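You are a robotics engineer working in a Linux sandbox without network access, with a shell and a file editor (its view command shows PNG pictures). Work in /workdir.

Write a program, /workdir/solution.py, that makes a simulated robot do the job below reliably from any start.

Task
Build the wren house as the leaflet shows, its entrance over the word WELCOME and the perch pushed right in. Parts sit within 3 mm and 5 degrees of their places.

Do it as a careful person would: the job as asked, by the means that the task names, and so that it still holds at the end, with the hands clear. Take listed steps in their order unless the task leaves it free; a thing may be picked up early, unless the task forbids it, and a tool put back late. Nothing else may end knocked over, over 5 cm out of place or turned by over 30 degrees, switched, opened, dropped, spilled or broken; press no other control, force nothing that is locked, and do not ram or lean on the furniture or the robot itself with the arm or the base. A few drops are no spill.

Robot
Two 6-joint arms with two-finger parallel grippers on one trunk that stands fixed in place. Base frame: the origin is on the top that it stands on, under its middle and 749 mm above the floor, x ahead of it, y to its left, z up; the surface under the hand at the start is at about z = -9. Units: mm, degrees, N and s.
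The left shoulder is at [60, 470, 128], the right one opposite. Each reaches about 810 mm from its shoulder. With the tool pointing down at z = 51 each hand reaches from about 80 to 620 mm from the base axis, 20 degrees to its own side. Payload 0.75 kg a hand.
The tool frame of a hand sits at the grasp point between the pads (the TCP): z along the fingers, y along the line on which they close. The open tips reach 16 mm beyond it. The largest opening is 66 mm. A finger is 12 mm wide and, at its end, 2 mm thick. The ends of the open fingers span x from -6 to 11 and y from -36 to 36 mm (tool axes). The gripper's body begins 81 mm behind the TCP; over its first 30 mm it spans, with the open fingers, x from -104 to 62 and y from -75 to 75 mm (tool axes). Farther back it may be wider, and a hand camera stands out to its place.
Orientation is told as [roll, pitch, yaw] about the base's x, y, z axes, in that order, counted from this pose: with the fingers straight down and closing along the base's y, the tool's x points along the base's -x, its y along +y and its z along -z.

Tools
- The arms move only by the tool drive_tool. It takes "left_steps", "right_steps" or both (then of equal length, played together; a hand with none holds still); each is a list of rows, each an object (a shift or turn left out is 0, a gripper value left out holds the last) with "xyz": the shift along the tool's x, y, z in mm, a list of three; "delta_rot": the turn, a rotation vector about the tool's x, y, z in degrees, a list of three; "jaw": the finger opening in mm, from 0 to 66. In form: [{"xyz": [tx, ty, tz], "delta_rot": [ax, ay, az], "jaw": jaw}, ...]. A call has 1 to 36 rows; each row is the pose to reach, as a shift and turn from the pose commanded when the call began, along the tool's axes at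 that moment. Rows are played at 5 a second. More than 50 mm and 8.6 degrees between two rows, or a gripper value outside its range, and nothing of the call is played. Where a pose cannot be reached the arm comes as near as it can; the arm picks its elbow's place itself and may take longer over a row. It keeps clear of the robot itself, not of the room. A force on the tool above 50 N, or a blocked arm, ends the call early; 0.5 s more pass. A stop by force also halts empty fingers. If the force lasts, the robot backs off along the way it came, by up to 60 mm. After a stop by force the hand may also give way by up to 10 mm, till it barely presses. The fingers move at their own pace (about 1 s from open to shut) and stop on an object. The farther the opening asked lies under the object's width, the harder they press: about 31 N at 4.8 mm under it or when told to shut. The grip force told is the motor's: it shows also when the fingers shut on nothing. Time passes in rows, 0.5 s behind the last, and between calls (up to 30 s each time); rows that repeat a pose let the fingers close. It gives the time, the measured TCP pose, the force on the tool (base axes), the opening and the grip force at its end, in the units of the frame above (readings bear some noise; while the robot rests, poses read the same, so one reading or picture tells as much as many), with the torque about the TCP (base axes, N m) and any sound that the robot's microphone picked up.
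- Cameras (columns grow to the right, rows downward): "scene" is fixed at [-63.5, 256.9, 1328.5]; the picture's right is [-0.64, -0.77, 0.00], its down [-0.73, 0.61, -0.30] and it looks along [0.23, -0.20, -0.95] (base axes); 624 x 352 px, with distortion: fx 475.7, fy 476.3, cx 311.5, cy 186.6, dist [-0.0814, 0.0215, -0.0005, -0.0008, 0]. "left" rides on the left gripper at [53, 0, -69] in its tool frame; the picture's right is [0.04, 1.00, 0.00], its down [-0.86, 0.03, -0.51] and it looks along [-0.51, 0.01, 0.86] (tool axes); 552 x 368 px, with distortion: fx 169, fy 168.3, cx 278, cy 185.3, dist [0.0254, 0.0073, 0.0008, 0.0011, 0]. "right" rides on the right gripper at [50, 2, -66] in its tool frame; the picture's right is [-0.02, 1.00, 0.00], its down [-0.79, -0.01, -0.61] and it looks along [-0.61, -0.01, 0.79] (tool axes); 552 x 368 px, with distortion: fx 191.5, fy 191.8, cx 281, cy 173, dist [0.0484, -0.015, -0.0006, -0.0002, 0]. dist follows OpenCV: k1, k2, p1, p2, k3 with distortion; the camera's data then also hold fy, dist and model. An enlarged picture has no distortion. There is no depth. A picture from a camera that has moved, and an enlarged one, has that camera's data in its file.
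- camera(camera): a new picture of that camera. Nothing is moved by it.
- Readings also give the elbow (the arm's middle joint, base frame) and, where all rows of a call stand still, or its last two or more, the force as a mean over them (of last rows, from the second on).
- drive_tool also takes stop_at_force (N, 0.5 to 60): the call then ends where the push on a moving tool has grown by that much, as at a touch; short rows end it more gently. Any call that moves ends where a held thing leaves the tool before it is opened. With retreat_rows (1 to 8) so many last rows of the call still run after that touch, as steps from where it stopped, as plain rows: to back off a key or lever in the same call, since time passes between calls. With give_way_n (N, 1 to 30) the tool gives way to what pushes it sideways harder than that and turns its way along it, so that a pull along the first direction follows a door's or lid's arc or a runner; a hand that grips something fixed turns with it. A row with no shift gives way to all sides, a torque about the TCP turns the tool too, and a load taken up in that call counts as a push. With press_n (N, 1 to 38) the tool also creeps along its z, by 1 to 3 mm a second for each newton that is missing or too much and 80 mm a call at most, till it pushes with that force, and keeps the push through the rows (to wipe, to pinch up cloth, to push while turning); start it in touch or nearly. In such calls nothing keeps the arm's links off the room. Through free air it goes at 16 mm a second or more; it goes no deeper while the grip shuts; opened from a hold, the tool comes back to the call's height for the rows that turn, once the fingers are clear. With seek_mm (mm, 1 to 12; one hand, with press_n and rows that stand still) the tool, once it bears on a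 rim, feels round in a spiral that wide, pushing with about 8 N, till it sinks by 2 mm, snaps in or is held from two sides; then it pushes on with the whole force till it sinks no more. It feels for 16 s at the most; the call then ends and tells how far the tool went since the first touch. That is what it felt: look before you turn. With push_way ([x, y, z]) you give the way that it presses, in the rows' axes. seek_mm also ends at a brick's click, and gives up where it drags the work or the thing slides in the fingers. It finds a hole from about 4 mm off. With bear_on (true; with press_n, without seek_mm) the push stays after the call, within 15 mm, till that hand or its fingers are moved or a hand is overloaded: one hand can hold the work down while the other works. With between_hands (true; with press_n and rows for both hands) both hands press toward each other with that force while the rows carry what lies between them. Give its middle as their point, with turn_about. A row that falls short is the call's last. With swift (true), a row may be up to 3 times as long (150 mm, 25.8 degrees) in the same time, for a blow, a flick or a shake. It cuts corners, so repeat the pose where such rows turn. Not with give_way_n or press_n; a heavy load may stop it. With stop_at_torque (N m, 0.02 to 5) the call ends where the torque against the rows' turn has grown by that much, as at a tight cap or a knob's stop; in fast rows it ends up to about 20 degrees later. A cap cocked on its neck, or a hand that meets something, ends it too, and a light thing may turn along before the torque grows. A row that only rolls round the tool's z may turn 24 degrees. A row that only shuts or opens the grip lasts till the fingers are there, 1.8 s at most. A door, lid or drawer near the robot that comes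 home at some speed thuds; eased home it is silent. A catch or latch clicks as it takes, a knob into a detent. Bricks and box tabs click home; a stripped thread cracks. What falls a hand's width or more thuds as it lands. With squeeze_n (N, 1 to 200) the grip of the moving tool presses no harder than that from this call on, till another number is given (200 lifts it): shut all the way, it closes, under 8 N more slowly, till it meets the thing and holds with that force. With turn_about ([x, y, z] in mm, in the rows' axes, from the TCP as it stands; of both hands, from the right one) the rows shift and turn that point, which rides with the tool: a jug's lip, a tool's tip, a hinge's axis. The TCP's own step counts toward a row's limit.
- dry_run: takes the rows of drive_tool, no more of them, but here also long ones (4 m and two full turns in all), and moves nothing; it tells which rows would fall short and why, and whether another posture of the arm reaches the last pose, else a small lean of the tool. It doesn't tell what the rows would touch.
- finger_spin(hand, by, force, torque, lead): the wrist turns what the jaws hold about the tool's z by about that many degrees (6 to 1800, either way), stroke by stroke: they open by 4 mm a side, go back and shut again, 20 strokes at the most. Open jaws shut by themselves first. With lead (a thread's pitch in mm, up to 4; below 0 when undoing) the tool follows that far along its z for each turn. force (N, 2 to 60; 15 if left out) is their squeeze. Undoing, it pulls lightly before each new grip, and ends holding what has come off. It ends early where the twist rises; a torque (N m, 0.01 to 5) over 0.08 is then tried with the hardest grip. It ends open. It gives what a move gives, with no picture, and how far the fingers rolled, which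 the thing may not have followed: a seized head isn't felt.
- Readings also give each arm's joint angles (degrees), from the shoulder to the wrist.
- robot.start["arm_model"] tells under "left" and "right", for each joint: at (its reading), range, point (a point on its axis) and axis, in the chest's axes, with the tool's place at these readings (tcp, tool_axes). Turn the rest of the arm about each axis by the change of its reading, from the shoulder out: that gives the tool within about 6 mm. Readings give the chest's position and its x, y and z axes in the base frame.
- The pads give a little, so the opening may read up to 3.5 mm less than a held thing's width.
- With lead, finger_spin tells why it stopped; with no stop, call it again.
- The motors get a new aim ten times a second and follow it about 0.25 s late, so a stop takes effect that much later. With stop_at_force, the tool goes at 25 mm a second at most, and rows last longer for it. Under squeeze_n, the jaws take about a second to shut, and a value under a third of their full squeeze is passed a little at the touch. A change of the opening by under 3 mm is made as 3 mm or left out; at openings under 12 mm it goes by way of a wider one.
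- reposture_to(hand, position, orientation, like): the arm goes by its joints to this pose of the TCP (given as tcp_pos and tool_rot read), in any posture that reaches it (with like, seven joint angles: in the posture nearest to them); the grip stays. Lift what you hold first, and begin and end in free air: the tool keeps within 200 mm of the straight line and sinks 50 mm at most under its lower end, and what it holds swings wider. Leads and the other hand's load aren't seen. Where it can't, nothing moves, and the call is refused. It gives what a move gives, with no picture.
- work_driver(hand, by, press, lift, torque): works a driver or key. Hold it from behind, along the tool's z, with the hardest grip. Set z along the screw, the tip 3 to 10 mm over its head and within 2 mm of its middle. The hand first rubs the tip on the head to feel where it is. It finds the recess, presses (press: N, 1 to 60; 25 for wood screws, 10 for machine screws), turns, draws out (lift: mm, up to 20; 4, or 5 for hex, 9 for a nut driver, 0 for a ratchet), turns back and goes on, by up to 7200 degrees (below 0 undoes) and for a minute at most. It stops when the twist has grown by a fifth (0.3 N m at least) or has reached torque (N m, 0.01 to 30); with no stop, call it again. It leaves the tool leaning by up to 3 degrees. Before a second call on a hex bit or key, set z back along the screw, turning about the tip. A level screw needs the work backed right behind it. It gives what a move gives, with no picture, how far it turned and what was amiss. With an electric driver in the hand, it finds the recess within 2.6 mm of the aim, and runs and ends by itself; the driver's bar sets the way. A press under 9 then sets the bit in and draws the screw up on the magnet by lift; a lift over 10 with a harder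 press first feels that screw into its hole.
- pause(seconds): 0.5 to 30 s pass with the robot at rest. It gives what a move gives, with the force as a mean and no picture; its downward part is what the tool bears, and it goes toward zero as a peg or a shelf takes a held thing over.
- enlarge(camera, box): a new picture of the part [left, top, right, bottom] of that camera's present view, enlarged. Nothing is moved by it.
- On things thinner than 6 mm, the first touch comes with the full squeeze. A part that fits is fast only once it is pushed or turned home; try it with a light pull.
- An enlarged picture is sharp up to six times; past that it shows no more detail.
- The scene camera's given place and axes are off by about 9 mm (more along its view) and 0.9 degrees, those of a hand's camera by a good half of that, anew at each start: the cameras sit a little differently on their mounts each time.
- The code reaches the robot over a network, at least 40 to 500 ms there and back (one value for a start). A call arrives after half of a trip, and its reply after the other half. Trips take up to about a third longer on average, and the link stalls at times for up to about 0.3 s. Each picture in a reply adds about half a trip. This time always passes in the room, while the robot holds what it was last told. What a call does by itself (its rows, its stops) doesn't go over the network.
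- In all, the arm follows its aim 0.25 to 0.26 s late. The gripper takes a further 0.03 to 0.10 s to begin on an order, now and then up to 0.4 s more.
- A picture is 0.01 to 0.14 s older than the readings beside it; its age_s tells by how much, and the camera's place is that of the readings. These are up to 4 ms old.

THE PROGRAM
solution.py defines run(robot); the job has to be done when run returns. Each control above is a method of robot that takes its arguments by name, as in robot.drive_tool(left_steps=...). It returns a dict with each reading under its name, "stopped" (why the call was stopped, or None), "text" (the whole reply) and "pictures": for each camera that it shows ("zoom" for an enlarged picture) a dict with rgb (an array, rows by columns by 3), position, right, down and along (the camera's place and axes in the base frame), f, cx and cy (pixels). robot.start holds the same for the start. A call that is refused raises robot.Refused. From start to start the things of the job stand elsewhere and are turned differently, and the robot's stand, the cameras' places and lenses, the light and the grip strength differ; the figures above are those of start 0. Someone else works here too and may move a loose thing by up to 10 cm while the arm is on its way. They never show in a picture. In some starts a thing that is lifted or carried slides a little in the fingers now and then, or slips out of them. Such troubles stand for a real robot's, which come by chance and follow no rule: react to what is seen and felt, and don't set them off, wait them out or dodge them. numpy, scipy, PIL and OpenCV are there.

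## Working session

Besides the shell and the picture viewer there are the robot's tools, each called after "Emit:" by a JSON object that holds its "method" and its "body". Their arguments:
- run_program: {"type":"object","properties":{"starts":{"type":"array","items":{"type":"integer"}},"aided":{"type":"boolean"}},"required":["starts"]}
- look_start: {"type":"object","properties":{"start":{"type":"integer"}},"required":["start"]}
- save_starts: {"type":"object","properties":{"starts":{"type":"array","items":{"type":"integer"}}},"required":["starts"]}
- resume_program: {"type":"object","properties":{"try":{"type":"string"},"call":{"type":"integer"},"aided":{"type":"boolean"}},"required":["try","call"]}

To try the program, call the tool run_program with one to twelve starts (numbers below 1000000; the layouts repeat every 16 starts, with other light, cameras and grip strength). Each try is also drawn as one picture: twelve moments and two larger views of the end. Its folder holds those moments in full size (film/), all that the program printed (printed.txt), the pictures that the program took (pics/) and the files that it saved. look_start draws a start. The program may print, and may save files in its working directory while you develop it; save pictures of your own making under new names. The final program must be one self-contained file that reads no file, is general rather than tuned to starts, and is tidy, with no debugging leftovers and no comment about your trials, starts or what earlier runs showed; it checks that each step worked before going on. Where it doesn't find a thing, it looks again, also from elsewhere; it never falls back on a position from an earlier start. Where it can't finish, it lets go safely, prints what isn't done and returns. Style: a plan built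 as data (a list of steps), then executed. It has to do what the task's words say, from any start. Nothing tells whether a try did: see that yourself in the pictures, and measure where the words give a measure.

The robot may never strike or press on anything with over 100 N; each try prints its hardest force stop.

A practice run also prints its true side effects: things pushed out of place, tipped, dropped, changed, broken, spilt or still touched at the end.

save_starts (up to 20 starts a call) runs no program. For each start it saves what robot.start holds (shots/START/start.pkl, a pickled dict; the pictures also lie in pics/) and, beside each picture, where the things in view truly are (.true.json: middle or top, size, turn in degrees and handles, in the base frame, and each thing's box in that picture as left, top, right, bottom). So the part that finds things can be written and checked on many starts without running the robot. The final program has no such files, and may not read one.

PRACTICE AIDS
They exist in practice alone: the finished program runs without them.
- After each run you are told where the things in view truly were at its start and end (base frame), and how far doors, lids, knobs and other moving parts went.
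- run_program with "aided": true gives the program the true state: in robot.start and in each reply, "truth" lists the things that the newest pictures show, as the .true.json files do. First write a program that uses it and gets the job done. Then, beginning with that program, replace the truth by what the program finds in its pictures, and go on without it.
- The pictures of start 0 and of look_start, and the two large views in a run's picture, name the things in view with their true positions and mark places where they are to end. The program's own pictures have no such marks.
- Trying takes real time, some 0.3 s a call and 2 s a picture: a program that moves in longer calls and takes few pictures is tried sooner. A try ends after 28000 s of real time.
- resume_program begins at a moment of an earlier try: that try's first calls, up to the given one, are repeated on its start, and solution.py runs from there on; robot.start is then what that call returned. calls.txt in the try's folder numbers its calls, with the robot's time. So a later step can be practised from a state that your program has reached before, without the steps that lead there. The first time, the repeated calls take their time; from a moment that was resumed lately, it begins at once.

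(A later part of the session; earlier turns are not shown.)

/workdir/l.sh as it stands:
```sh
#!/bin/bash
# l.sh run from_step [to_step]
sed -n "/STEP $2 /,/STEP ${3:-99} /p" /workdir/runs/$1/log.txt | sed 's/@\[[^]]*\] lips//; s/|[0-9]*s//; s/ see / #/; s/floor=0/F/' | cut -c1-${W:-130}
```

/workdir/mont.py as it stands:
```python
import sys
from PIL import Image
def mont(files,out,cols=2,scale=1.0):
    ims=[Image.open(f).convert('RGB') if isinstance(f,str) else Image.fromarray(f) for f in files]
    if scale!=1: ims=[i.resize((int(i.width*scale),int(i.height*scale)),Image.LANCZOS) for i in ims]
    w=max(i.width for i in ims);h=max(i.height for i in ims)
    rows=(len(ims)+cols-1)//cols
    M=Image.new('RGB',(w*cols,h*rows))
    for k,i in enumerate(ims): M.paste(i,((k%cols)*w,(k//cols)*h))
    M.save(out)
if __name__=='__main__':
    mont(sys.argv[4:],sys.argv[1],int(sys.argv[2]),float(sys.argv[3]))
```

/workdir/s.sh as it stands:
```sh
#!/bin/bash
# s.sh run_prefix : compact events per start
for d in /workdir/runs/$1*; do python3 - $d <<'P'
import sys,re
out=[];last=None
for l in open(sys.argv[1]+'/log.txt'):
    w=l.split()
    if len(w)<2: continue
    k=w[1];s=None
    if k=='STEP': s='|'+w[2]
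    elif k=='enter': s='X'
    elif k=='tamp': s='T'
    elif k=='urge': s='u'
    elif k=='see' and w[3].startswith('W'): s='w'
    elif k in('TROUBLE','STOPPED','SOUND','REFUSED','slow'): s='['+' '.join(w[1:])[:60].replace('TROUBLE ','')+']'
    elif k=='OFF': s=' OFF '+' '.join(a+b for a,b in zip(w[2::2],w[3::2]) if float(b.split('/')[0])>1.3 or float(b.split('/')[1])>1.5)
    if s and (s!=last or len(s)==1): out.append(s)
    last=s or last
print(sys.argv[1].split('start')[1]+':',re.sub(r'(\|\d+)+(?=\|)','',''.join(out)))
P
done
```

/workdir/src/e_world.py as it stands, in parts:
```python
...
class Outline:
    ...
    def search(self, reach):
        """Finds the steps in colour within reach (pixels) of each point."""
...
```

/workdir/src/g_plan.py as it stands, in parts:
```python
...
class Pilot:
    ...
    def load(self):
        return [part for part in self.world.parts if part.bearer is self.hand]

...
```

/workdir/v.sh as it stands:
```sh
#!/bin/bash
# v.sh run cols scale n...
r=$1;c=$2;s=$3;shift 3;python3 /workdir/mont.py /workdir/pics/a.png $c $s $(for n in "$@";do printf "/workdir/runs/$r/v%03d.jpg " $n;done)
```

```bash
cd /workdir && cat src/d_vision.py src/f_survey.py; cat dev/common.py dev/calls.py; ls runs | tail -20; ./s.sh 024
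```

```text
# ---------------------------------------------------------------- pictures

# Paints by their hue, which is log(red / green) and log(green / blue): middle and spread.
HUES = [(WOOD, (0.19, 0.31), (0.09, 0.11)), (RED, (0.68, 0.14), (0.22, 0.19)), (RED, (0.58, 0.40), (0.11, 0.2)),
        (WHITE, (0.01, 0.09), (0.05, 0.065)), (GREEN, (-0.3, 0.23), (0.11, 0.11)),
        (YELLOW, (0.18, 0.95), (0.09, 0.28)), (TABLE, (-0.16, -0.08), (0.05, 0.07))]


def hue(colours):
    return -np.diff(np.log(colours + 10.), axis=-1)


def paint_odds(hues):
    odds = np.full(hues.shape[:-1] + (METAL + 1,), 1e-9)
    for paint, middle, spread in HUES:
        odds[..., paint] += (1 + (((hues - middle) / spread) ** 2).sum(-1) / 8) ** -5 / np.sqrt(np.prod(spread))
    return odds


HUE_STEPS = np.arange(-1., 1.6, 0.01)
PAINT_ODDS = paint_odds(np.stack(np.meshgrid(HUE_STEPS, HUE_STEPS, indexing="ij"), -1))
PAINT_SHARES = (PAINT_ODDS / PAINT_ODDS.sum(-1, keepdims=True)).astype(np.float32)
PAINT_SHARES[..., WOOD] += PAINT_SHARES[..., YELLOW] + PAINT_SHARES[..., RED] * np.clip(6.5 - 10 * HUE_STEPS, 0, 1)[:, None]
PAINT_SHARES[..., DOWEL] = PAINT_SHARES[..., WOOD]


class Picture:
    """One picture with its lens data; frame is the camera's pose (right, down, along) as the robot tells it."""

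    def __init__(self, data, hand=None, other=None):
        self.rgb = np.ascontiguousarray(data["rgb"][..., :3])
        self.size = np.array(self.rgb.shape[1::-1])
        self.f = np.array([data["f"], data.get("fy", data["f"])], float)
        self.centre = np.array([data["cx"], data["cy"]], float) - 0.5
        self.dist = np.array(data.get("dist", np.zeros(5)), float)
        u, _, vt = np.linalg.svd(np.c_[data["right"], data["down"], data["along"]])
        self.frame = pose(data["position"], u @ vt)
        self.hand = hand
        if hand:
            self.q, self.width = hand.arm.ik(self.frame @ inv(hand.arm.told_mount)), hand.arm.width
            self.other_arm = other.arm.q, other.arm.width
        self.smooth = cv2.GaussianBlur(self.rgb.astype(np.float32), (0, 0), 0.8)

    def camera(self):
        return self.hand.camera(self.q)

    def project(self, points):
        """Pixels of points given in the camera's axes."""
        xy = points[..., :2] / np.maximum(points[..., 2:], 1.)
        if self.dist.any():
            k1, k2, p1, p2, k3 = self.dist
            x, y = np.moveaxis(np.clip(xy, -3, 3), -1, 0)
            r2 = np.minimum(x * x + y * y, 4.)
            xy = xy * (1 + r2 * (k1 + r2 * (k2 + r2 * k3)))[..., None] + np.stack(
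                [2 * p1 * x * y + p2 * (r2 + 2 * x * x), p1 * (r2 + 2 * y * y) + 2 * p2 * x * y], -1)
        return xy * self.f + self.centre

    def shows(self, points, border=3):
        uv = self.project(points)
        return (points[..., 2] > 15) & np.all((uv > border) & (uv < self.size - 1 - border), -1)

    def may_show(self, solid):
        x, y, z = apply(inv(self.camera()), solid.middle)
        low, high = -self.centre / self.f, (self.size - self.centre) / self.f
        beyond = np.r_[(low * z - (x, y)) / np.hypot(1, low), ((x, y) - high * z) / np.hypot(1, high)]
        return beyond.max() < solid.radius

    def likeness(self, colours, paints):
        cells = np.clip((hue(colours) - self.hand.cast + 1.005) * 100, 0, len(HUE_STEPS) - 1).astype(int)
        return PAINT_SHARES[cells[..., 0], cells[..., 1], paints]

    def sample(self, image, uv):
        flat = uv.reshape(-1, uv.shape[-2], 2).astype(np.float32)
        values = cv2.remap(image, flat, None, cv2.INTER_LINEAR, borderMode=cv2.BORDER_REPLICATE)
        return values.reshape(uv.shape[:-1] + image.shape[2:])

    def fingers(self):
        """Mask of the camera's own fingers."""
        mask = np.zeros(self.rgb.shape[:2], np.uint8)
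        for side, shape in FINGERS.items():
            points = apply(inv(self.hand.lens()) @ shift(y=side * self.width / 2), shape.points)
            uv = self.project(points[points[:, 2] > 3])
            cv2.fillConvexPoly(mask, cv2.convexHull(uv.astype(np.int32)), 1)
        return cv2.dilate(mask, np.ones((int(self.f[0] / 20),) * 2))


# ---------------------------------------------------------------- first survey

def plan_grid(step, z):
    """Points all over the work top at one height: rows along x, columns along y."""
    x, y = np.meshgrid(np.arange(60., 680., step), np.arange(-540., 540., step), indexing="ij")
    return np.stack([x, y, np.full_like(x, z)], -1)


def landmarks(picture):
    """Distinct spots of a picture, found as they look from above: places, turns, looks and rays."""
    step, camera = 1.1, picture.camera()
    grid = plan_grid(step, 10.)
    seen = apply(inv(camera), grid)
    uv = picture.project(seen)
    usable = picture.shows(seen, 6) & (picture.sample(picture.fingers(), uv) == 0)
    grey = np.log(picture.smooth + 40) @ np.float32([0.7, 0.5, -0.2])
    above = cv2.normalize(picture.sample(grey, uv), None, 0, 255, cv2.NORM_MINMAX, cv2.CV_8U)
    spots, looks = cv2.SIFT_create(1200, 4, 0.012, 8, 1.4, enable_precise_upscale=True).detectAndCompute(above, usable.astype(np.uint8))
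    places = grid[0, 0] + step * np.array([(s.pt[1], s.pt[0], 0) for s in spots]).reshape(-1, 3)
    return places, np.array([s.angle for s in spots]), looks, unit(apply(inv(camera), places))


def shared_rays(first, second):
    (places1, turns1, looks1, rays1), (places2, turns2, looks2, rays2) = first, second
    if min(len(places1), len(places2)) < 10:
        return rays1[:0], rays2[:0]
    unlike = 1 - unit(np.sqrt(looks1)) @ unit(np.sqrt(looks2)).T
    unlike[(cdist(places1, places2) > 110) | (abs(wrap(turns1[:, None] - turns2)) > 30)] = 0.2
    best, two = unlike.argmin(1), np.partition(unlike, 1, 1)
    sure = (two[:, 0] < 0.6 * two[:, 1]) & (two[:, 0] < 0.07) & (unlike.argmin(0)[best] == np.arange(len(best)))
    return rays1[sure], rays2[best[sure]]


def calibrate(belief, pictures):
    """Corrects joint readings and camera mounts so that the rays to the same spots meet."""
    marks = [landmarks(picture) for picture in pictures]
    pairs = [(i, j, *shared_rays(marks[i], marks[j])) for i, j in combinations(range(len(pictures)), 2)]
    pairs = [pair for pair in pairs if len(pair[2]) >= 5]
    prior = belief.mean.copy()
    for tolerance in np.geomspace(0.1, 0.003, 16):
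        cameras = [picture.camera() for picture in pictures]
        motions = [picture.hand.camera_motions(picture.q) for picture in pictures]
        for picture, motion in zip(pictures, motions):
            motion[:, picture.hand.play] = 0
        H, g, agreed = np.zeros_like(belief.cov), np.zeros_like(prior), 0
        for i, j, rays1, rays2 in pairs:
            d1, d2 = rays1 @ cameras[i][:3, :3].T, rays2 @ cameras[j][:3, :3].T
            m1, m2 = np.cross(cameras[i][:3, 3], d1), np.cross(cameras[j][:3, 3], d2)
            baseline = cameras[j][:3, 3] - cameras[i][:3, 3]
            lever = np.linalg.norm(np.c_[np.cross(baseline, d1), np.cross(baseline, d2)], axis=1) + 5
            miss = (d1 * m2 + d2 * m1).sum(1) / lever
            J = np.c_[np.cross(d1, d2), np.cross(d1, m2) + np.cross(m1, d2)] / lever[:, None] @ (motions[i] - motions[j])
            weight = 1 / (1 + (miss / tolerance) ** 2) ** 2 / 0.004 ** 2 / (1 + len(miss) / 15)
            H, g, agreed = H + (J.T * weight) @ J, g - J.T @ (weight * miss), agreed + (abs(miss) < tolerance).sum()
        belief.step(prior, H, g)
    belief.cov = belief.posterior(H / 3)
    return agreed


def colour_cast(pictures):
    """The shift of hue under which a camera's view of the work top looks most like the known paints."""
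    grid, hues = plan_grid(22., 5.)[2:20], []
    for picture in pictures:
        seen = apply(inv(picture.camera()), grid)
        uv = picture.project(seen)
        usable = picture.shows(seen) & (picture.sample(picture.fingers(), uv) == 0) & (np.linalg.norm(seen, axis=-1) < 420)
        hues.append(hue(picture.sample(picture.smooth, uv))[usable])
    casts = np.array(list(product(np.arange(-0.12, 0.121, 0.02), repeat=2)))
    return max(casts, key=lambda cast: np.log(paint_odds(np.vstack(hues) - cast)[:, (WOOD, TABLE)].sum(1) + 0.05).mean() - 25 * cast @ cast)


class Chart:
    """Level slices through the room that tell how much each spot looks like a paint, from all sides."""

    STEP = 2.5

    def __init__(self, pictures):
        self.pictures, self.slices = pictures, {}
        self.images = [(p.likeness(p.smooth, slice(TABLE + 1)), p.fingers()) for p in pictures]

    def blot(self, solid):
        """Leaves out of the chart what a known thing covers."""
        self.slices = {}
        for picture, (_, covered) in zip(self.pictures, self.images):
            seen = apply(inv(picture.camera()), solid.outward(solid.shape.hull))
            if picture.shows(seen).any():
                cv2.fillConvexPoly(covered, cv2.convexHull(picture.project(seen).astype(np.int32)), 1)

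    def slice(self, z):
        """Paint shares at one height, and the weight of the views behind them."""
        z = 6 * round(z / 6)
        if z not in self.slices:
            grid = plan_grid(self.STEP, z).astype(np.float32)
            shares, total = 0., 0.
            for picture, (image, covered) in zip(self.pictures, self.images):
                seen = cv2.transform(grid, inv(picture.camera())[:3])
                uv, distance = picture.project(seen), np.linalg.norm(seen, axis=-1)
                weight = np.minimum(picture.f[0] / distance, 1) * ((picture.frame[2, 3] - z) / distance) ** 2
                weight = (weight * picture.shows(seen) * (picture.sample(covered, uv) == 0)).astype(np.float32)
                shares, total = shares + picture.sample(image, uv) * weight[..., None], total + weight
            self.slices[z] = shares / (total[..., None] + 0.05), total
        return self.slices[z]

    def contrast(self, paint, z, half, M, side):
        """How much more of a paint there is in a rectangle than round it, for each cell of a turned grid."""
        cells = np.maximum(np.rint(half / self.STEP - 0.8), 1).astype(int)
        beside = np.rint((half * 1.06 + 5) / self.STEP).astype(int)
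        turned = cv2.warpAffine(self.slice(z)[0][..., paint] ** 2, M[::-1][:, (1, 0, 2)], (side, side),
                                flags=cv2.WARP_INVERSE_MAP | cv2.INTER_LINEAR)
        ends, flanks = cv2.blur(turned, (2 * cells[1] + 1, 3)), cv2.blur(turned, (3, 2 * cells[0] + 1))
        around = [np.roll(band, k * beside[axis], axis) for axis, band in enumerate((ends, flanks)) for k in (-1, 1)]
        return cv2.blur(turned, 2 * cells[::-1] + 1) - 0.5 * np.max(around, 0) - 0.1 * sum(around)

    def guesses(self, shape, rest, scale, supports, count):
        """The likeliest poses of a shape that lies turned by rest on one of the heights."""
        points = shape.points[shape.paints == shape.paint] @ rest.T * scale
        foot = np.r_[(points.min(0) + points.max(0))[:2] / 2, points[:, 2].min()]
        points = points - foot
        top, half = points[:, 2].max(), points.max(0)[:2]
        levels = [(z, abs(points[points[:, 2] > z]).max(0)[:2]) for z in ([top - 4] if top < 80 else top * np.r_[0.62, 0.76, 0.88])]
        grid, found = plan_grid(self.STEP, 0), []
        side, (di, dj) = int(np.hypot(*grid.shape[:2])), (half / self.STEP + 2).astype(int)
        for support, angle in product(supports, np.arange(0, 180, 4 if half.max() > 15 else 45)):
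            R = rot(z=angle)
            M = np.c_[R[:2, :2], np.array(grid.shape[:2]) / 2 - R[:2, :2] @ (side / 2, side / 2)]
            score = sum(self.contrast(shape.paint, support + z, section, M, side) for z, section in levels) / len(levels)
            for _ in range(count):
                i, j = np.unravel_index(score.argmax(), score.shape)
                found.append((score[i, j], pose((*(grid[0, 0, :2] + self.STEP * M @ (i, j, 1)), support), R)))
                score[max(i - di, 0):i + di, max(j - dj, 0):j + dj] = 0
        kept = []
        for score, T in sorted(found, key=lambda f: -f[0]):
            if score > 0.1 and len(kept) < count and all((abs(apply(inv(K), T[:3, 3])[:2]) > 0.6 * half + 5).any() for _, K in kept):
                kept.append((score, T))
        return [(score, T @ pose(-foot, rest)) for score, T in kept]


def best_views(pictures, solid, count=6):
    def worth(picture):
        seen = apply(inv(picture.camera()), solid.outward(solid.shape.points[::97]))
        free = picture.shows(seen) & (picture.sample(picture.fingers(), picture.project(seen)) == 0)
        return free.mean() * picture.f[0] / np.linalg.norm(seen, axis=1).mean()

    return sorted(pictures, key=worth)[-count:]


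def backing(world, pictures, part, counts=None):
    """The share of a part's edge points (of those that count) that the pictures bear out."""
    hits = [np.zeros(20)]
    for outline in world.outlines(pictures, [part]):
        outline.search(3)
        hits.append(outline.hits(2.)[counts(outline.points) if counts else slice(None)])
    return np.concatenate(hits).mean()


def tell_apart(world, pictures, part, kinds):
    """Picks among a part's look-alikes, and the ways round that they can lie; tells by what margin."""
    solid, trials = part.solid(), []
    options = [(kind, pose(solid.middle, rot(z=angle)) @ pose(-solid.middle) @ solid.T) for kind in kinds for angle in (0, 180)]
    edges = [cKDTree(apply(T, SHAPES[kind].points * solid.scale)) for kind, T in options]

    def telling(points):
        return np.max([tree.query(part.solid().outward(points))[0] for tree in edges], 0) > 1.2

    for part.kind, T in options:
        part.put(None, T, RESTING / 3)
        trials.append(backing(world, pictures, part, telling))
    part.kind, T = options[np.argmax(trials)]
    part.put(None, T, RESTING / 3, pose(solid.middle))
    return np.diff(sorted(trials))[-1]


def find(world, chart, kind, count, rests, heights):
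    """Up to count poses at which a part of this kind shows and no known part lies."""
    probe, found = world.probe, []
    probe.kind = kind
    others = [part.solid() for part in world.parts]
    for rest in rests:
        for score, T in chart.guesses(probe.shape, rest, world.scale(), world.table + np.array(heights), 2 * count + 4):
            size = world.belief.mean[world.size]
            probe.put(None, T, RESTING, pose(apply(T, probe.shape.middle)))
            if not any(probe.solid().overlaps(other) for other in others):
                views = best_views(chart.pictures, probe.solid())
                world.align(views, probe)
                found.append((0.7 * backing(world, views, probe).mean() + 0.4 * score, probe.solid()))
            world.belief.mean[world.size] = size
    kept = []
    for share, solid in sorted(found, key=lambda f: -f[0]):
        if share > 0.45 and len(kept) < count and not any(solid.overlaps(other) for other in others + kept):
            kept.append(solid)
    return kept


# Kind, its look-alikes, how many there are, how it lies in the rack and how high over the work top that may be.
STOCK = [("slat", ["slat"], 4, [rot()], (10, 16, 22)),
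         ("floor", ["floor"], 1, [rot()], (-6, 0, 6)),
         ("plain gable", ["plain gable", "entrance gable"], 2, [rot()], (1, 8)),
         ("beam", ["beam"], 1, [rot()], (1, 8)),
         ("board", ["board"], 4, [rot()], (1, 8)),
         ("pot", ["pot"], 1, [rot()], (1, 8)),
         ("perch", ["perch"], 1, [rot(x=90), rot(x=-90)], (1, 8))]


def take_stock(world, pictures):
    chart = Chart(pictures)
    for kind, alikes, count, rests, heights in STOCK:
        missing = count - sum(part.kind in alikes for part in world.parts)
        solids = find(world, chart, kind, missing, rests, heights) if missing else []
        if solids and not world.parts:
            world.belief.mean[world.size] = 100 * (np.median([solid.scale for solid in solids]) - 1)
            world.table = np.median([solid.outward(solid.shape.hull)[:, 2].min() for solid in solids]) - np.median(heights)
        for solid in solids:
            part = Part(world, kind)
            part.put(None, solid.T, RESTING)
            world.parts.append(part)
            chart.blot(solid)
    world.see(pictures)
    for _, alikes, *_ in STOCK:
        for part in world.parts:
            if part.kind in alikes and part.kind in ("floor", "perch", "plain gable", "entrance gable"):
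                tell_apart(world, best_views(pictures, part.solid(), 8), part, alikes)
    world.see(pictures)


def find_again(world, pictures, part, rests, heights):
    world.parts.remove(part)
    chart = Chart(pictures)
    for known in world.parts:
        chart.blot(known.solid())
    solids = find(world, chart, part.kind, 1, rests, heights)
    world.parts.append(part)
    if solids:
        part.put(None, solids[0].T, RESTING, pose(solids[0].middle))
        world.see(pictures)
        if part.kind in ("floor", "perch", "plain gable", "entrance gable"):
            tell_apart(world, best_views(pictures, part.solid(), 8), part, [part.kind])
            world.see(pictures)
    return bool(solids)


def free_ground(chart, floor, table):
    """For each cell of the chart, how far it is from anything but the work top and the house's floor."""
    grid = plan_grid(chart.STEP, table + 10)
    free = (chart.slice(table + 10)[0][..., WOOD] < 0.45) & (chart.slice(table + 10)[0][..., TABLE] > 0.25)
    free |= floor.gaps(grid.reshape(-1, 3), 12).reshape(free.shape) < 10
    free = cv2.morphologyEx(free.astype(np.uint8), cv2.MORPH_CLOSE, np.ones((3, 3)))
    return chart.STEP * (cv2.distanceTransform(free, cv2.DIST_L2, 5) - cv2.distanceTransform(1 - free, cv2.DIST_L2, 5))


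def leaflet(chart, floor, table):
    """The leaflet, found by the line behind the house's floor at which white begins."""
    grid = plan_grid(chart.STEP, table)
    white = cv2.blur(np.ascontiguousarray(chart.slice(table)[0][..., WHITE]), (31, 11))
    rise = (np.roll(white, -6, 0) - np.roll(white, 6, 0)) * (grid[..., 0] > floor[0] + 60)
    columns = [abs(grid[0, :, 1] - floor[1] - y).argmin() for y in (-60, 60)]
    a, b = (grid[rise[:, j].argmax(), j] for j in columns)
    angle = np.clip(np.degrees((a[0] - b[0]) / 120), -12, 12)
    return [Solid(LEAFLET, pose((a + b) / 2, rot(z=angle)))] if rise[:, columns].max(0).min() > 0.25 else []
import os
os.environ['OPENBLAS_NUM_THREADS']='1'
import pickle,glob,sys,json,time,types
sys.path.insert(0,'/workdir')
for _f in sorted(glob.glob('/workdir/src/*.py')): exec(compile(open(_f).read(),_f,'exec'))
np.set_printoptions(suppress=True,linewidth=200,precision=2)
cv2.setNumThreads(1)
def tile(ims,out,cols,scale=1):
    h=max(i.shape[0] for i in ims);w=max(i.shape[1] for i in ims);rows=-(-len(ims)//cols);M=np.zeros((rows*h,cols*w,3),np.uint8)
    for k,i in enumerate(ims):
        if i.ndim==2:i=i[...,None]
        M[k//cols*h:k//cols*h+i.shape[0],k%cols*w:k%cols*w+i.shape[1]]=i
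    if scale!=1:M=cv2.resize(M,None,fx=scale,fy=scale,interpolation=cv2.INTER_AREA if scale<1 else cv2.INTER_CUBIC)
    cv2.imwrite('/workdir/pics/'+out+'.png',M[...,::-1])
def fakerobot(n): return types.SimpleNamespace(start=pickle.load(open(f'/workdir/shots/{n}/start.pkl','rb')))
KIND={'wren house floor':'floor','entrance gable':'entrance gable','plain gable':'plain gable','side board':'board','roof slat':'slat','ridge beam':'beam','chimney pot':'pot','perch':'perch'}
def truth_parts(n):
    from lay import things
    ts=things(n%16);d={t['name']:np.array(t['size']) for t in ts}
    s=(d['wren house floor'][:2].sum()+d['roof slat'][1]+d['ridge beam'][0])/660;out=[]
    for t in ts:
        k=KIND.get(t['name'])
        if not k: continue
        R=rot(z=t['yaw'])
        if k=='perch': R=R@rot(x=-90)
        out.append((k,pose(np.array(t['centre'])-R@SHAPES[k].middle*s,R)))
    return out,s
def survey_pics(w,n,cols=(4,5),run='012'):
    L=pickle.load(open(f'/workdir/runs/{run}_start{n}/survey.pkl','rb'))
    for h in w.hands: h.arm.q=h.arm.ik(hand_pose((290,500*h.arm.sign,230),(0,0,0)))
    return [[Picture(l[c],*(w.hands if l[0]=='left' else w.hands[::-1])) for c in cols] for l in L]
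def overlay(w,pic,z=1):
    im=cv2.resize(pic.rgb,None,fx=z,fy=z,interpolation=cv2.INTER_CUBIC)
    for o in w.outlines([pic],w.parts):
        o.search(4)
        for u,h in zip(o.uv,o.hits()): cv2.circle(im,tuple(np.round(((u+.5)*z-.5)*16).astype(int)),14,(0,255,255) if h>.5 else (255,0,255),-1,cv2.LINE_AA,4)
    return im
def _set(s,d):
    s.__dict__.update(d);s.rgb=cv2.imdecode(s.__dict__.pop('png'),1);s.smooth=cv2.GaussianBlur(s.rgb.astype(np.float32),(0,0),0.8)
Picture.__setstate__=_set
def load(f):
    d={'c'+k:v for k,v in globals().items() if isinstance(v,type)}
    d.update({'s'+k:v for k,v in SHAPES.items()},TR=TRUNK,LE=LEAFLET,robot=None);d.update({'p%d'%k:s.seat for k,s in enumerate(PLAN) if s.seat})
    u=pickle.Unpickler(open('/workdir/runs/'+f,'rb'));u.persistent_load=lambda k:d[k];return u.load()[0]
def seeing(run,n):
    "builder,pictures,args,kwargs,seat"
    return load(f'{run}/s{n:03d}.pkl')
import pickle,sys,numpy as np
np.set_printoptions(suppress=True,precision=1,linewidth=200)
f=open(f'/workdir/runs/{sys.argv[1]}/rec.pkl','rb');pickle.load(f);a,b=int(sys.argv[2]),int(sys.argv[3]);k=int(sys.argv[4]) if len(sys.argv)>4 else 0
while k<b:
    try: name,kw,r=pickle.load(f)
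    except EOFError: break
    k+=1
    if k<a or name in('enlarge','camera'): continue
    side=kw.get('hand') or ('left' if 'left_steps' in kw else 'right')
    what=np.array(kw['position']) if name=='reposture_to' else f"{len(kw[side+'_steps'])}rows {np.array(kw[side+'_steps'][-1]['xyz'])}"
    print(k,round(r['t'],1),side[0],name[:3],what,'->',np.array(r[side+'_tcp_pos']),np.array(r[side+'_tool_rot']),'F',np.array(r[side+'_force']).round(),r[side+'_gripper_width'])
016_start0
016_start1
016_start11
016_start4
017_start4
018_start4
019_start4
020_start4
021_start4
022_start4
023_start0
023_start1
023_start11
023_start4
024_start2
024_start3
024_start5
024_start6
024_start8
024_start9
2: |1w[the right hand finds no place to look from][the floor had been moved]|5uwX[a place is out of the left hand's reach]
3: |14uuuTuTuT[the perch won't go home]uTuTwuT[the perch won't go home]uTuTuT|15[the perch sits 1.9 mm and 6.1 degrees off][the board sits 3.5 mm and 0.7 degrees off][the board sits 4.2 mm and 0.8 degrees off][the board sits 4.1 mm and 0.8 degrees off]
5: |3w|5w|8wXuX|12w[STOPPED stopped (right hand): the held thing left the tool; ][the right arm stopped: stopped (right hand): the hel][the left hand finds no place to look from][the slat is lost][the left hand finds no place to look from][the slat is lost][the left hand finds no place to look from][the slat is lost][the left hand finds no place to look from][the slat is lost]
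6: |0[not found: entrance gable]|3w|7u|14wwwwuuuTuTuT|15 OFF boa0.6/1.9 pot1.4/0.3 per1.4/3.3
8: |3w|4w|7uXuu|8XXXuX|10[STOPPED stopped in row 18 (right hand): the held thing left ][the right arm stopped: stopped in row 18 (right hand][the left hand finds no place to look from]|12w|14wwuXuuuuTuTwuTw[the perch won't go home]wuTwuTw|15[the perch sits 12.3 mm and 11.1 degrees off][the perch sits 12.0 mm and 13.4 degrees off][the perch sits 11.7 mm and 14.8 degrees off][the perch sits 11.6 mm and 15.2 degrees off][the perch sits 11.6 mm and 15.4 degrees off]
9: |3ww|7wwT|8XX|14ww[REFUSED reposture_to it found no way there; nothing moved]w[the fingers missed the perch]ww[REFUSED reposture_to it found no way there; nothing moved]w[the fingers missed the perch]ww[REFUSED reposture_to it found no way there; nothing moved][the fingers missed the perch]ww[REFUSED reposture_to it found no way there; nothing moved][the fingers missed the perch]ww[REFUSED reposture_to it found no way there; nothing moved]w[the fingers missed the perch]
```

```bash
cd /workdir && W=170 ./l.sh 024_start9 14 | head -30; echo; W=170 ./l.sh 024_start2 5 | head -40
```

```text
851 STEP 14 perch, pushed right in real 1305 cpu 137
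851 grasp right 6.9 jaw 33 tip [  0.    1.1 -28.1] z [0.  0.8 0.6] q [ 55.   9. 119.  44.  28. -67.]
855 #149 WWperch=0.73 @[191.1 -344.7 5.3 75.6]
858 #150 WWperch=0.64 @[191. -344.8 5.6 75.6]
858 REFUSED reposture_to it found no way there; nothing moved
859 REFUSED reposture_to it found no way there; nothing moved
860 REFUSED reposture_to it found no way there; nothing moved
862 #151 WWperch=0.59 @[190.7 -344.6 5.7 75.6]
864 grip 0.0
882 TROUBLE the fingers missed the perch
882 grasp right 6.8 jaw 33 tip [  0.    1.1 -28.1] z [0.  0.8 0.6] q [ 55.   9. 119.  44.  28. -67.]
886 #152 WWperch=0.70 @[191.2 -344.9 5.3 75.6]
889 #153 WWperch=0.64 @[190.9 -344.9 5.3 75.6]
891 REFUSED reposture_to it found no way there; nothing moved
892 REFUSED reposture_to it found no way there; nothing moved
893 REFUSED reposture_to it found no way there; nothing moved
895 #154 Wperch=0.57 @[191. -344.8 5.4 75.6]
897 grip 0.0
915 TROUBLE the fingers missed the perch
915 grasp right 6.8 jaw 33 tip [  0.    1.1 -28.1] z [0.  0.8 0.6] q [ 55.   9. 119.  44.  28. -67.]
919 #155 WWperch=0.72 @[191.1 -344.8 5.4 75.6]
922 #156 WWperch=0.63 @[190.9 -344.8 5.5 75.6]
922 REFUSED reposture_to it found no way there; nothing moved
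923 REFUSED reposture_to it found no way there; nothing moved
924 REFUSED reposture_to it found no way there; nothing moved
926 #157 perch=0.60 @[190.6 -344.6 5.5 75.6]
928 grip 0.0
946 TROUBLE the fingers missed the perch
946 grasp right 6.8 jaw 33 tip [  0.    1.1 -28.1] z [0.  0.8 0.6] q [ 55.   9. 119.  44.  28. -67.]
950 #158 WWperch=0.67 @[191.1 -345. 5.1 75.6]

303 STEP 5 second lower side board real 441 cpu 56
303 grasp left 6.7 jaw 30 tip [-18.3   0.   28.4] z [ 0.  0. -1.] q [-75.  38.  66.   2.  76.  11.]
307 #42 board=0.96 @[280.7 160.7 -1. 96.7]
310 #43 board=0.96 @[280.7 160.3 -0.9 96.7]
314 #44 board=0.89 @[280.8 160.3 -0.9 96.6]
316 grip 9.0
323 #45 F.89 board=0.83  [0.3 4. 125. ] [0.3 5. 123.9] ang [0.4 0.6 0.6] d[0.4 0.2 0.4 0.5 -0.5 0. ]
326 #46 F.89 board=0.82  [0. 4.8 108. ] [0. 4.7 107.5] ang [0.4 0.3 -0. ] d[0.4 0.2 0.4 0.5 -0.6 0. ]
332 #47 F.89 board=0.81  [-0.2 4.6 100.6] [-0.2 4.5 101.4] ang [0.5 -0.5 -0.1] d[0.4 0.2 0.5 0.6 -0.5 0. ]
338 #48 F.89 board=0.83  [0.9 4.4 100.4] [0.8 4.2 101.5] ang [0.4 -0.6 -0.1] d[0.4 0.2 0.5 0.4 -0.5 0. ]
344 #49 F.90 board=0.81  [0.6 4.9 99.9] [0.6 4.6 101.1] ang [0.4 -0.7 -0.1] d[0.4 0.2 0.5 0.4 -0.5 0. ]
364 #50 F.88 board=0.86  [0.7 4.9 97.9] [0.7 4.4 99.6] ang [0.3 -0.9 -0.2] d[0.4 0.2 0.5 0.4 -0.5 0. ]
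367 #51 F.87 board=0.87  [0.8 4.7 89.1] [0.7 4.4 90.9] ang [0.2 -1. -0.2] d[0.5 0.2 0.4 0.3 -0.5 -0.1]
370 #52 F.88 board=0.82  [0.3 3.7 90.2] [0.3 4.1 90.5] ang [0.4 -0.2 0.2] d[0.5 0.2 0.4 0.4 -0.5 -0.1]
375 #53 F.89 board=0.87  [-0.4 3.1 87.8] [-0.4 -0.2 86.7] ang [0.7 0.6 -1.8] d[0.6 0.1 0.3 1. 0.1 0.3]
377 urge 1
379 #54 WF.87 board=0.82  [-7. 2.4 88.6] [-11.2 0. 59.4] ang [-0.5 16.4 -1.3] d[-0.2 0.3 -1. 0.3 -17.3 0.2]
379 enter False
380 TROUBLE a place is out of the left hand's reach
381 grip 9.0
381 TROUBLE a place is out of the left hand's reach
382 grip 9.0
382 TROUBLE a place is out of the left hand's reach
383 grip 9.0
383 TROUBLE a place is out of the left hand's reach
384 grip 9.0
384 TROUBLE a place is out of the left hand's reach
384 FAILED a place is out of the left hand's reach
```

```bash
cd /workdir && python3 dev/calls.py 024_start9 851 866; ./v.sh 024_start9 3 0.8 149 150 151; cp pics/a.png pics/b.png; ./v.sh 024_start2 1 1 51 53 54
```

```text
852 1066.5 r dri 34rows [-302.3  288.5   50.6] -> [ 151.  -339.    69.4] [  1.4 -32.8 -17.1] F [-1.  1.  4.] 31.3
853 1067.4 r rep [ 152.5 -338.4   69.2] -> [ 151.4 -338.6   68.7] [  1.4 -32.8 -16.9] F [-1.  0.  5.] 31.3
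854 1068.9 r dri 3rows [0. 0. 0.] -> [ 151.8 -338.8   68.7] [  1.3 -32.8 -16.8] F [-1.  0.  2.] 40.2
856 1070.8 r dri 3rows [0. 0. 0.] -> [ 152.4 -339.    68.6] [  1.2 -32.8 -16.7] F [-0. -1.  1.] 33.4
857 1072.5 r dri 5rows [14.3  0.5 22.4] -> [ 152.1 -337.6   42.5] [  1.  -31.8 -17.4] F [-1.  1.  4.] 33.4
859 1074.4 r dri 8rows [13.4 -1.  21.7] -> [ 153.  -337.5   38.2] [  1.  -31.8 -17.4] F [0. 1. 5.] 33.4
860 1075.6 r dri 7rows [11.7 -1.4 17.6] -> [ 153.  -337.5   38.2] [  1.  -31.8 -17.4] F [0. 0. 4.] 33.4
861 1076.8 r dri 7rows [11.7 -1.4 17.6] -> [ 153.  -337.5   38.2] [  1.  -31.8 -17.4] F [-1.  0.  5.] 33.4
863 1078.4 r dri 2rows [-35.    6.1 -54.6] -> [ 155.2 -335.2   96.5] [  0.5 -32.1 -16.8] F [-0. -0. -5.] 33.4
864 1080.4 r dri 5rows [0. 0. 0.] -> [ 155.4 -335.6   98.3] [  0.7 -31.8 -17. ] F [-1. -2. -4.] 0.0
865 1082.5 r dri 5rows [0. 0. 0.] -> [ 155.3 -335.6   98.3] [  0.7 -31.8 -17. ] F [ 1. -3. -3.] 32.9
866 1086.2 r dri 15rows [ -65.8    7.1 -104.5] -> [ 157.5 -329.5  220.1] [  0.4 -31.7 -16.2] F [ 1.  0. -5.] 32.9
```

View /workdir/pics/b.png

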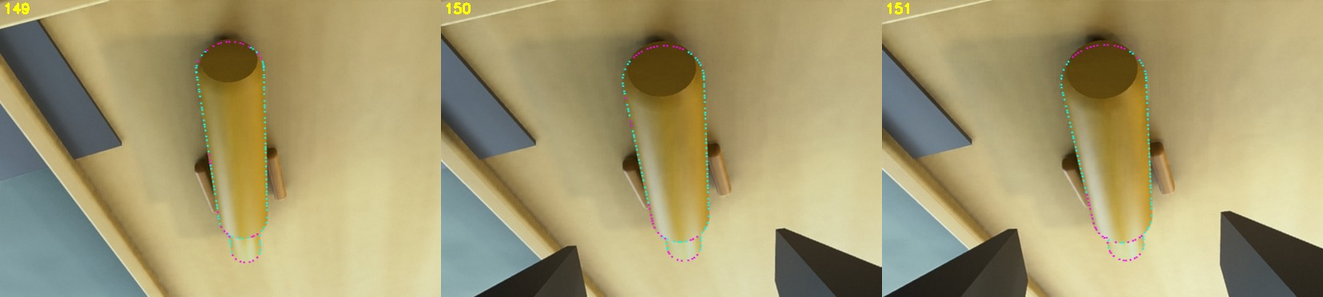

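View /workdir/pics/a.png

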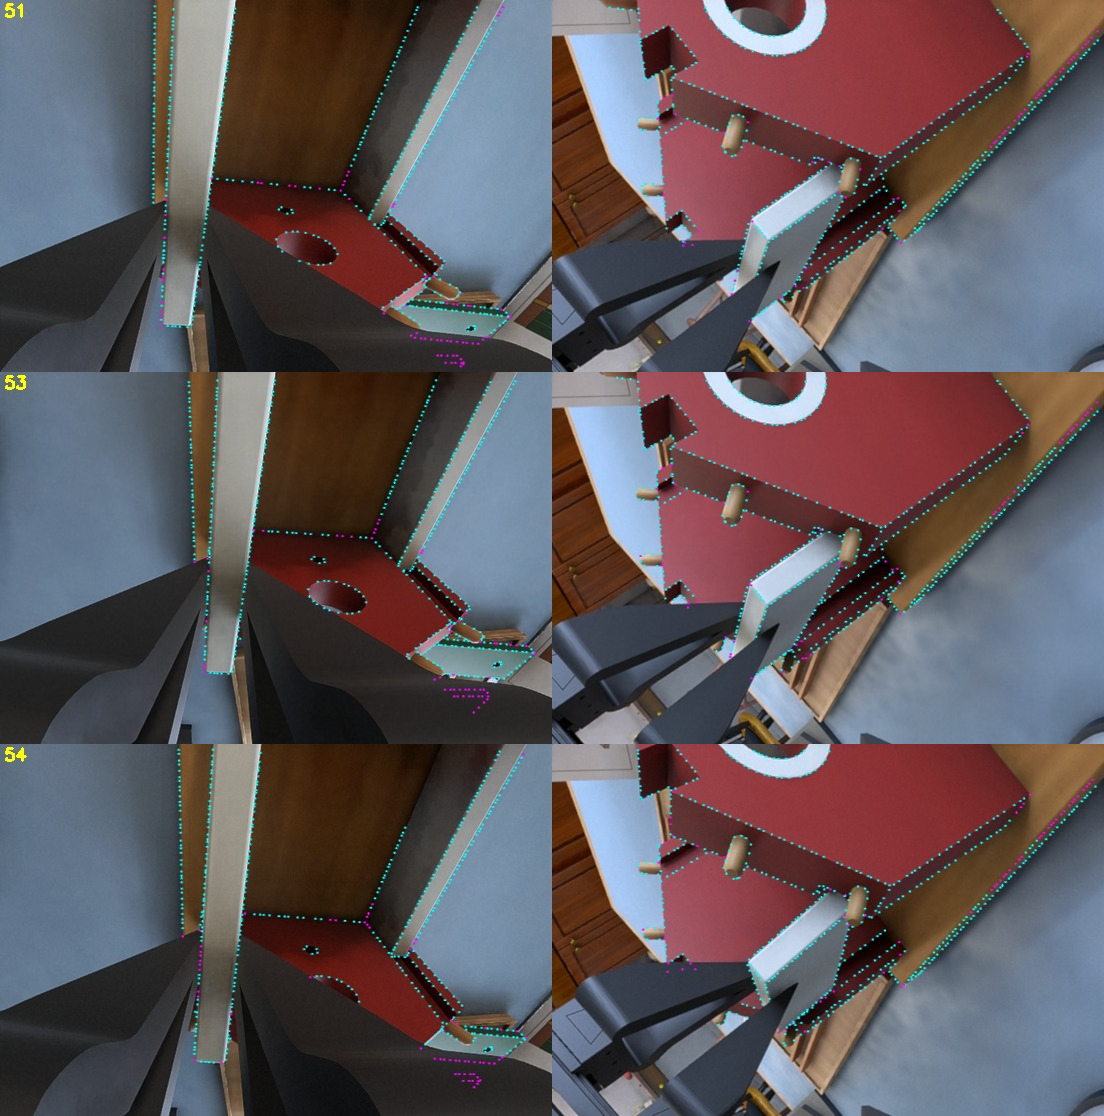

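```bash
cd /workdir && python3 - <<'E'
import pickle
f=open('runs/024_start9/rec.pkl','rb');pickle.load(f)
for k in range(1,861):
    n,kw,r=pickle.load(f)
    if k==859: print(r['text'][:900]); print({a:b for a,b in r.items() if a not in('text',) and not a.startswith(('left','right','chest'))})
E
for d in runs/023* runs/024*; do echo -n "$(basename $d): "; python3 - $d <<'E'
import sys,re,numpy as np
out=[];first=True;last=None
for l in open(sys.argv[1]+'/log.txt'):
    w=l.split()
    if len(w)>2 and w[1]=='STEP': step=w[2];first=True
    m=re.search(r' d\[(.*?)\]',l)
    if m and first:
        d=np.array(m.group(1).split(),float);first=False
        if abs(d[:3]).max()>1.5 or abs(d[3:]).max()>2: out.append(f'{step}:{d}')
print(' '.join(' '.join(out).split()))
E
done
```

```text
t: 1074.4
left_tcp_pos: [262.4, 171.2, 216.2]
left_tool_rot: [60.9, 67.7, 143.2]
left_force: [6.9, -5.8, -1.8]
left_ft_torque: [0.07, -0.01, 0.34]
left_gripper_width: 40.0
left_finger_force: 0.0
left_joint angles: [24.1, -7.9, 0.0, 134.8, 90.1, 72.0, 74.1]
left_elbow: [75.9, 462.9, 433.0]
right_tcp_pos: [153.0, -337.5, 38.2]
right_tool_rot: [1.0, -31.8, -17.4]
right_force: [0.0, 0.6, 4.7]
right_ft_torque: [-0.23, -0.02, -0.17]
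right_gripper_width: 33.4
right_finger_force: 0.0
right_joint angles: [93.0, -18.6, 0.0, 156.7, -35.8, 58.6, 133.7]
right_elbow: [62.1, -508.9, 431.2]
right hand out of reach, approached as far as the arm can: row 3 (row 3: the arm would meet the robot's body; short by 6.0 mm and 0.0 degrees)
right joints allow a turn about the tool's z of: [0.0, -10.0]
chest position: [-0.1, 0.1, 128.0]
chest axes: [[1.0, 0.0, 0.0], [0.0, 1.0, 0.0], [0.0, 0.0, 1.0]]
{'stopped': None, 't': 1074.4}
023_start0: 7:[-1.9 -0.6 -0.9 0.3 -0.6 0.1]
023_start1: 
023_start11: 
023_start4: 3:[0.3 0.3 2.1 0.1 0. 0.1] 4:[-1.8 0.4 0.7 -0.7 0.1 0. ]
024_start2: 
024_start3: 
024_start5: 3:[-0.6 -0.1 3.4 -0.1 -0. -0.6] 6:[-0.1 -0. 8.1 0.2 0.3 -0.8] 11:[-1.4 -0.2 3.1 0.3 0.3 0.5]
024_start6: 12:[-0.5 -0.4 3. 0.1 0.3 0.2] 14:[-0.1 -0.3 0.5 -4.2 -0.4 3.5]
024_start8: 4:[-0.8 -0.1 5.8 -0.1 9.4 0.1] 14:[ 1.9 0.3 -2.6 0.2 0.3 -0.6]
024_start9: 
```

```bash
cd /workdir && W=150 ./l.sh 024_start8 14 | head -36; W=150 ./l.sh 023_start0 14 | tail -9;  W=150 ./l.sh 023_start11 14 | tail -8
```

```text
894 STEP 14 perch, pushed right in real 1324 cpu 147
894 grasp right 4.9 jaw 31 tip [  0.    1.  -24.7] z [0.  0.8 0.6] q [ 44.  21. 108.  53.  59. 113.]
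898 #164 perch=0.80 @[310.6 -350. 8.7 83.8]
901 #165 perch=0.80 @[310.4 -349.9 8.7 83.8]
903 #166 perch=0.70 @[310.5 -349.8 8.7 83.7]
905 grip 10.5
912 #167 WF.87 perch=0.82  [1.7 -3.6 34.9] ang [0.7 -0.3 -0.5] d[1.9 0.3 -2.6 0.2 0.3 -0.6]
915 #168 F.85 perch=0.82  [-0.6 1. 24.3] ang [-0. 0.2 2.7] d[1.9 0.2 -2.4 2.2 0.4 0.9]
922 #169 WWF.74 perch=0.87  [-0.6 1.2 24.2] ang [-0.3 0.2 1.7] d[1.9 0.3 -2.4 1.3 0.2 0.5]
928 #170 F.79 perch=0.77  [0.5 0.7 17.8] ang [-0.4 -0.2 -0.9] d[2. 0.3 -2.5 0.5 -0.1 0. ]
934 #171 F.80 perch=0.80  [0.4 -0. 18.3] ang [-0.2 -0. -4.2] d[2.1 0.4 -2.7 -2.8 -0.3 -2.2]
942 #172 F.80 perch=0.84  [0.1 0.3 17.4] ang [0.1 -0.1 -0.3] d[2.1 0.4 -2.8 -3.1 -0.3 -2.3]
948 #173 F.76 perch=0.86  [0.3 0.1 17.7] ang [-0.4 -0.2 7.5] d[2.1 0.3 -2.9 3. -0.6 2. ]
952 #174 F.72 perch=0.84  [1.9 0.7 14.2] ang [-0.6 0.4 8.4] d[2.2 0.3 -2.9 3.6 -0.7 2.4]
964 urge 1
966 #175 F.86 perch=0.77  [0.3 0.8 12.4] ang [0.2 0.7 0.1] d[2.1 0.2 -2.8 4.1 -0.4 2.7]
966 enter False
970 #176 F.83 perch=0.77  [0.3 0.9 12.8] ang [0. -0.3 0.2] d[2.1 0.2 -2.8 4.2 -0.6 2.8]
979 #177 F.85 perch=0.77  [0.3 0.9 12.7] ang [-0. -0.3 0.3] d[2.1 0.2 -2.8 4.3 -0.6 2.9]
989 #178 F.82 perch=0.78  [-0.6 1.9 17.5] ang [-2.7 -1.4 -1.1] d[1.7 0.3 -2.6 3.4 -3.4 2.4]
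995 #179 F.81 perch=0.82  [0.4 0.4 17.7] ang [-0.3 0. 0.5] d[1.6 0.3 -2.4 3.6 -3.5 2.7]
999 #180 F.82 perch=0.75  [-0. 0.3 18.3] ang [-0.1 0.1 -0. ] d[1.6 0.3 -2.3 3.8 -3.6 2.8]
1003 #181 F.77 perch=0.75  [0.3 0.4 12.9] ang [0. 0.4 0.2] d[1.5 0.3 -2.1 4. -3.5 2.9]
1015 urge 1
1017 #182 F.80 perch=0.78  [0.4 0.5 12.2] ang [0.8 0.4 -0.4] d[1.4 0.2 -2. 4.2 -2.9 2.8]
1031 #183 F.88 perch=0.75  [0.4 0.6 12. ] ang [1.1 0.2 -0.2] d[1.3 0.2 -1.9 4.4 -2. 2.5]
1043 urge 1
1045 #184 F.87 perch=0.75  [0.4 0.6 11.8] ang [0.3 0.5 -0.2] d[1.4 0.2 -2. 4.5 -1.8 2.6]
1057 urge 2
1059 #185 F.87 perch=0.77  [0.5 0.5 11.7] ang [0.6 1. -0.3] d[1.4 0.2 -2. 4.5 -1.4 2.6]
1064 #186 F.80 perch=0.93  [0.5 -0.2 12.3] ang [-0.4 0.7 -0. ] d[0.4 -0.1 -0.4 -0.4 0.7 -0. ]
1075 grip 0.0
1088 urge 3.0
1090 tamp
1092 #187 F.88 perch=0.82  [-0.8 -0.4 11. ] ang [0.1 -7.8 0. ] d[0.3 -0.7 -4. 0.1 -7.8 0. ]
1104 grip 0.0
1104 #193 F.00 perch=0.56  [13.8 -13. 6.6] ang [-2.6 0.3 -0.8] d[-4.6 -0.1 -4.7 3.2 -31.1 1. ]
1106 urge 7
1108 #194 F.00 perch=0.45  [14.6 -15.5 4. ] ang [-0.3 0.6 -0.4] d[-4.4 -0.2 -5. 4.6 -34. 1.2]
1115 #195 F.02 perch=0.19  [0.6 0.2 3.9] ang [-0.1 1.3 0. ] d[0.1 0. -1.7 -0.1 1.3 0. ]
1115 TROUBLE the perch doesn't show where it should
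1117 #196 F.07 perch=0.19  [0.2 0.5 3.7] ang [-0.2 0.9 0. ] d[-0.2 -0. -1.6 -0.2 0.9 0. ]
1117 TROUBLE the perch doesn't show where it should
1119 #197 F.06 perch=0.20  [0.2 0.6 3.6] ang [-0.2 1.2 0. ] d[-0.3 -0.1 -1.6 -0.2 1.2 0. ]
1119 TROUBLE the perch doesn't show where it should
963 urge 7
965 #160 F.00 perch=0.67  [19.8 -15.4 5.7] ang [-1.2 2.1 -0.9] d[-3.2 0.4 -0.5 0.1 -6.7 0. ]
972 #161 F.31 perch=0.24  [0.3 0. 6.1] ang [-0.4 0.8 0. ] d[-0. 0. -2.8 -0.4 0.8 0. ]
972 TROUBLE the perch doesn't show where it should
974 #162 F.38 perch=0.24  [-0.5 -0.1 5.8] ang [-0.6 0.8 0. ] d[-0.6 -0.1 -2.8 -0.6 0.8 0. ]
974 TROUBLE the perch doesn't show where it should
976 #163 F.33 perch=0.22  [-1. -0.3 5.6] ang [-0.8 1. 0. ] d[-1.1 -0.2 -2.8 -0.8 1. 0. ]
976 TROUBLE the perch doesn't show where it should
```

```bash
cd /workdir && ./v.sh 024_start8 1 0.9 185 187; grep "STEP 14" runs/024_start*/log.txt; grep -A1 "STEP 14" runs/02[34]_start*/log.txt | grep grasp | cut -c6-
```

```text
runs/024_start3/log.txt:706|813s STEP 14 perch, pushed right in real 1033 cpu 122
runs/024_start6/log.txt:838|1305s STEP 14 perch, pushed right in real 1459 cpu 133
runs/024_start8/log.txt:894|1048s STEP 14 perch, pushed right in real 1324 cpu 147
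runs/024_start9/log.txt:851|1057s STEP 14 perch, pushed right in real 1305 cpu 137
023_start0/log.txt-1013|1133s grasp right 5.5 jaw 32 tip [  0.    1.  -26.2] z [0.  0.8 0.6] q [ 41.  18. 113.  58.  59. 100.]
023_start11/log.txt-886|1049s grasp right 5.3 jaw 32 tip [  0.   1. -26.] z [0.  0.8 0.6] q [ 44.  19. 110.  55.  56. 112.]
024_start3/log.txt-706|813s grasp right 5.3 jaw 33 tip [  0.    1.  -27.2] z [0.  0.8 0.6] q [ 54.  10. 120.  46.  29. 108.]
024_start6/log.txt-838|1305s grasp right 6.3 jaw 32 tip [  0.    1.  -26.1] z [0.  0.8 0.6] q [ 56.   8. 120.  43.  28. -70.]
024_start8/log.txt-894|1048s grasp right 4.9 jaw 31 tip [  0.    1.  -24.7] z [0.  0.8 0.6] q [ 44.  21. 108.  53.  59. 113.]
024_start9/log.txt-851|1057s grasp right 6.9 jaw 33 tip [  0.    1.1 -28.1] z [0.  0.8 0.6] q [ 55.   9. 119.  44.  28. -67.]
```

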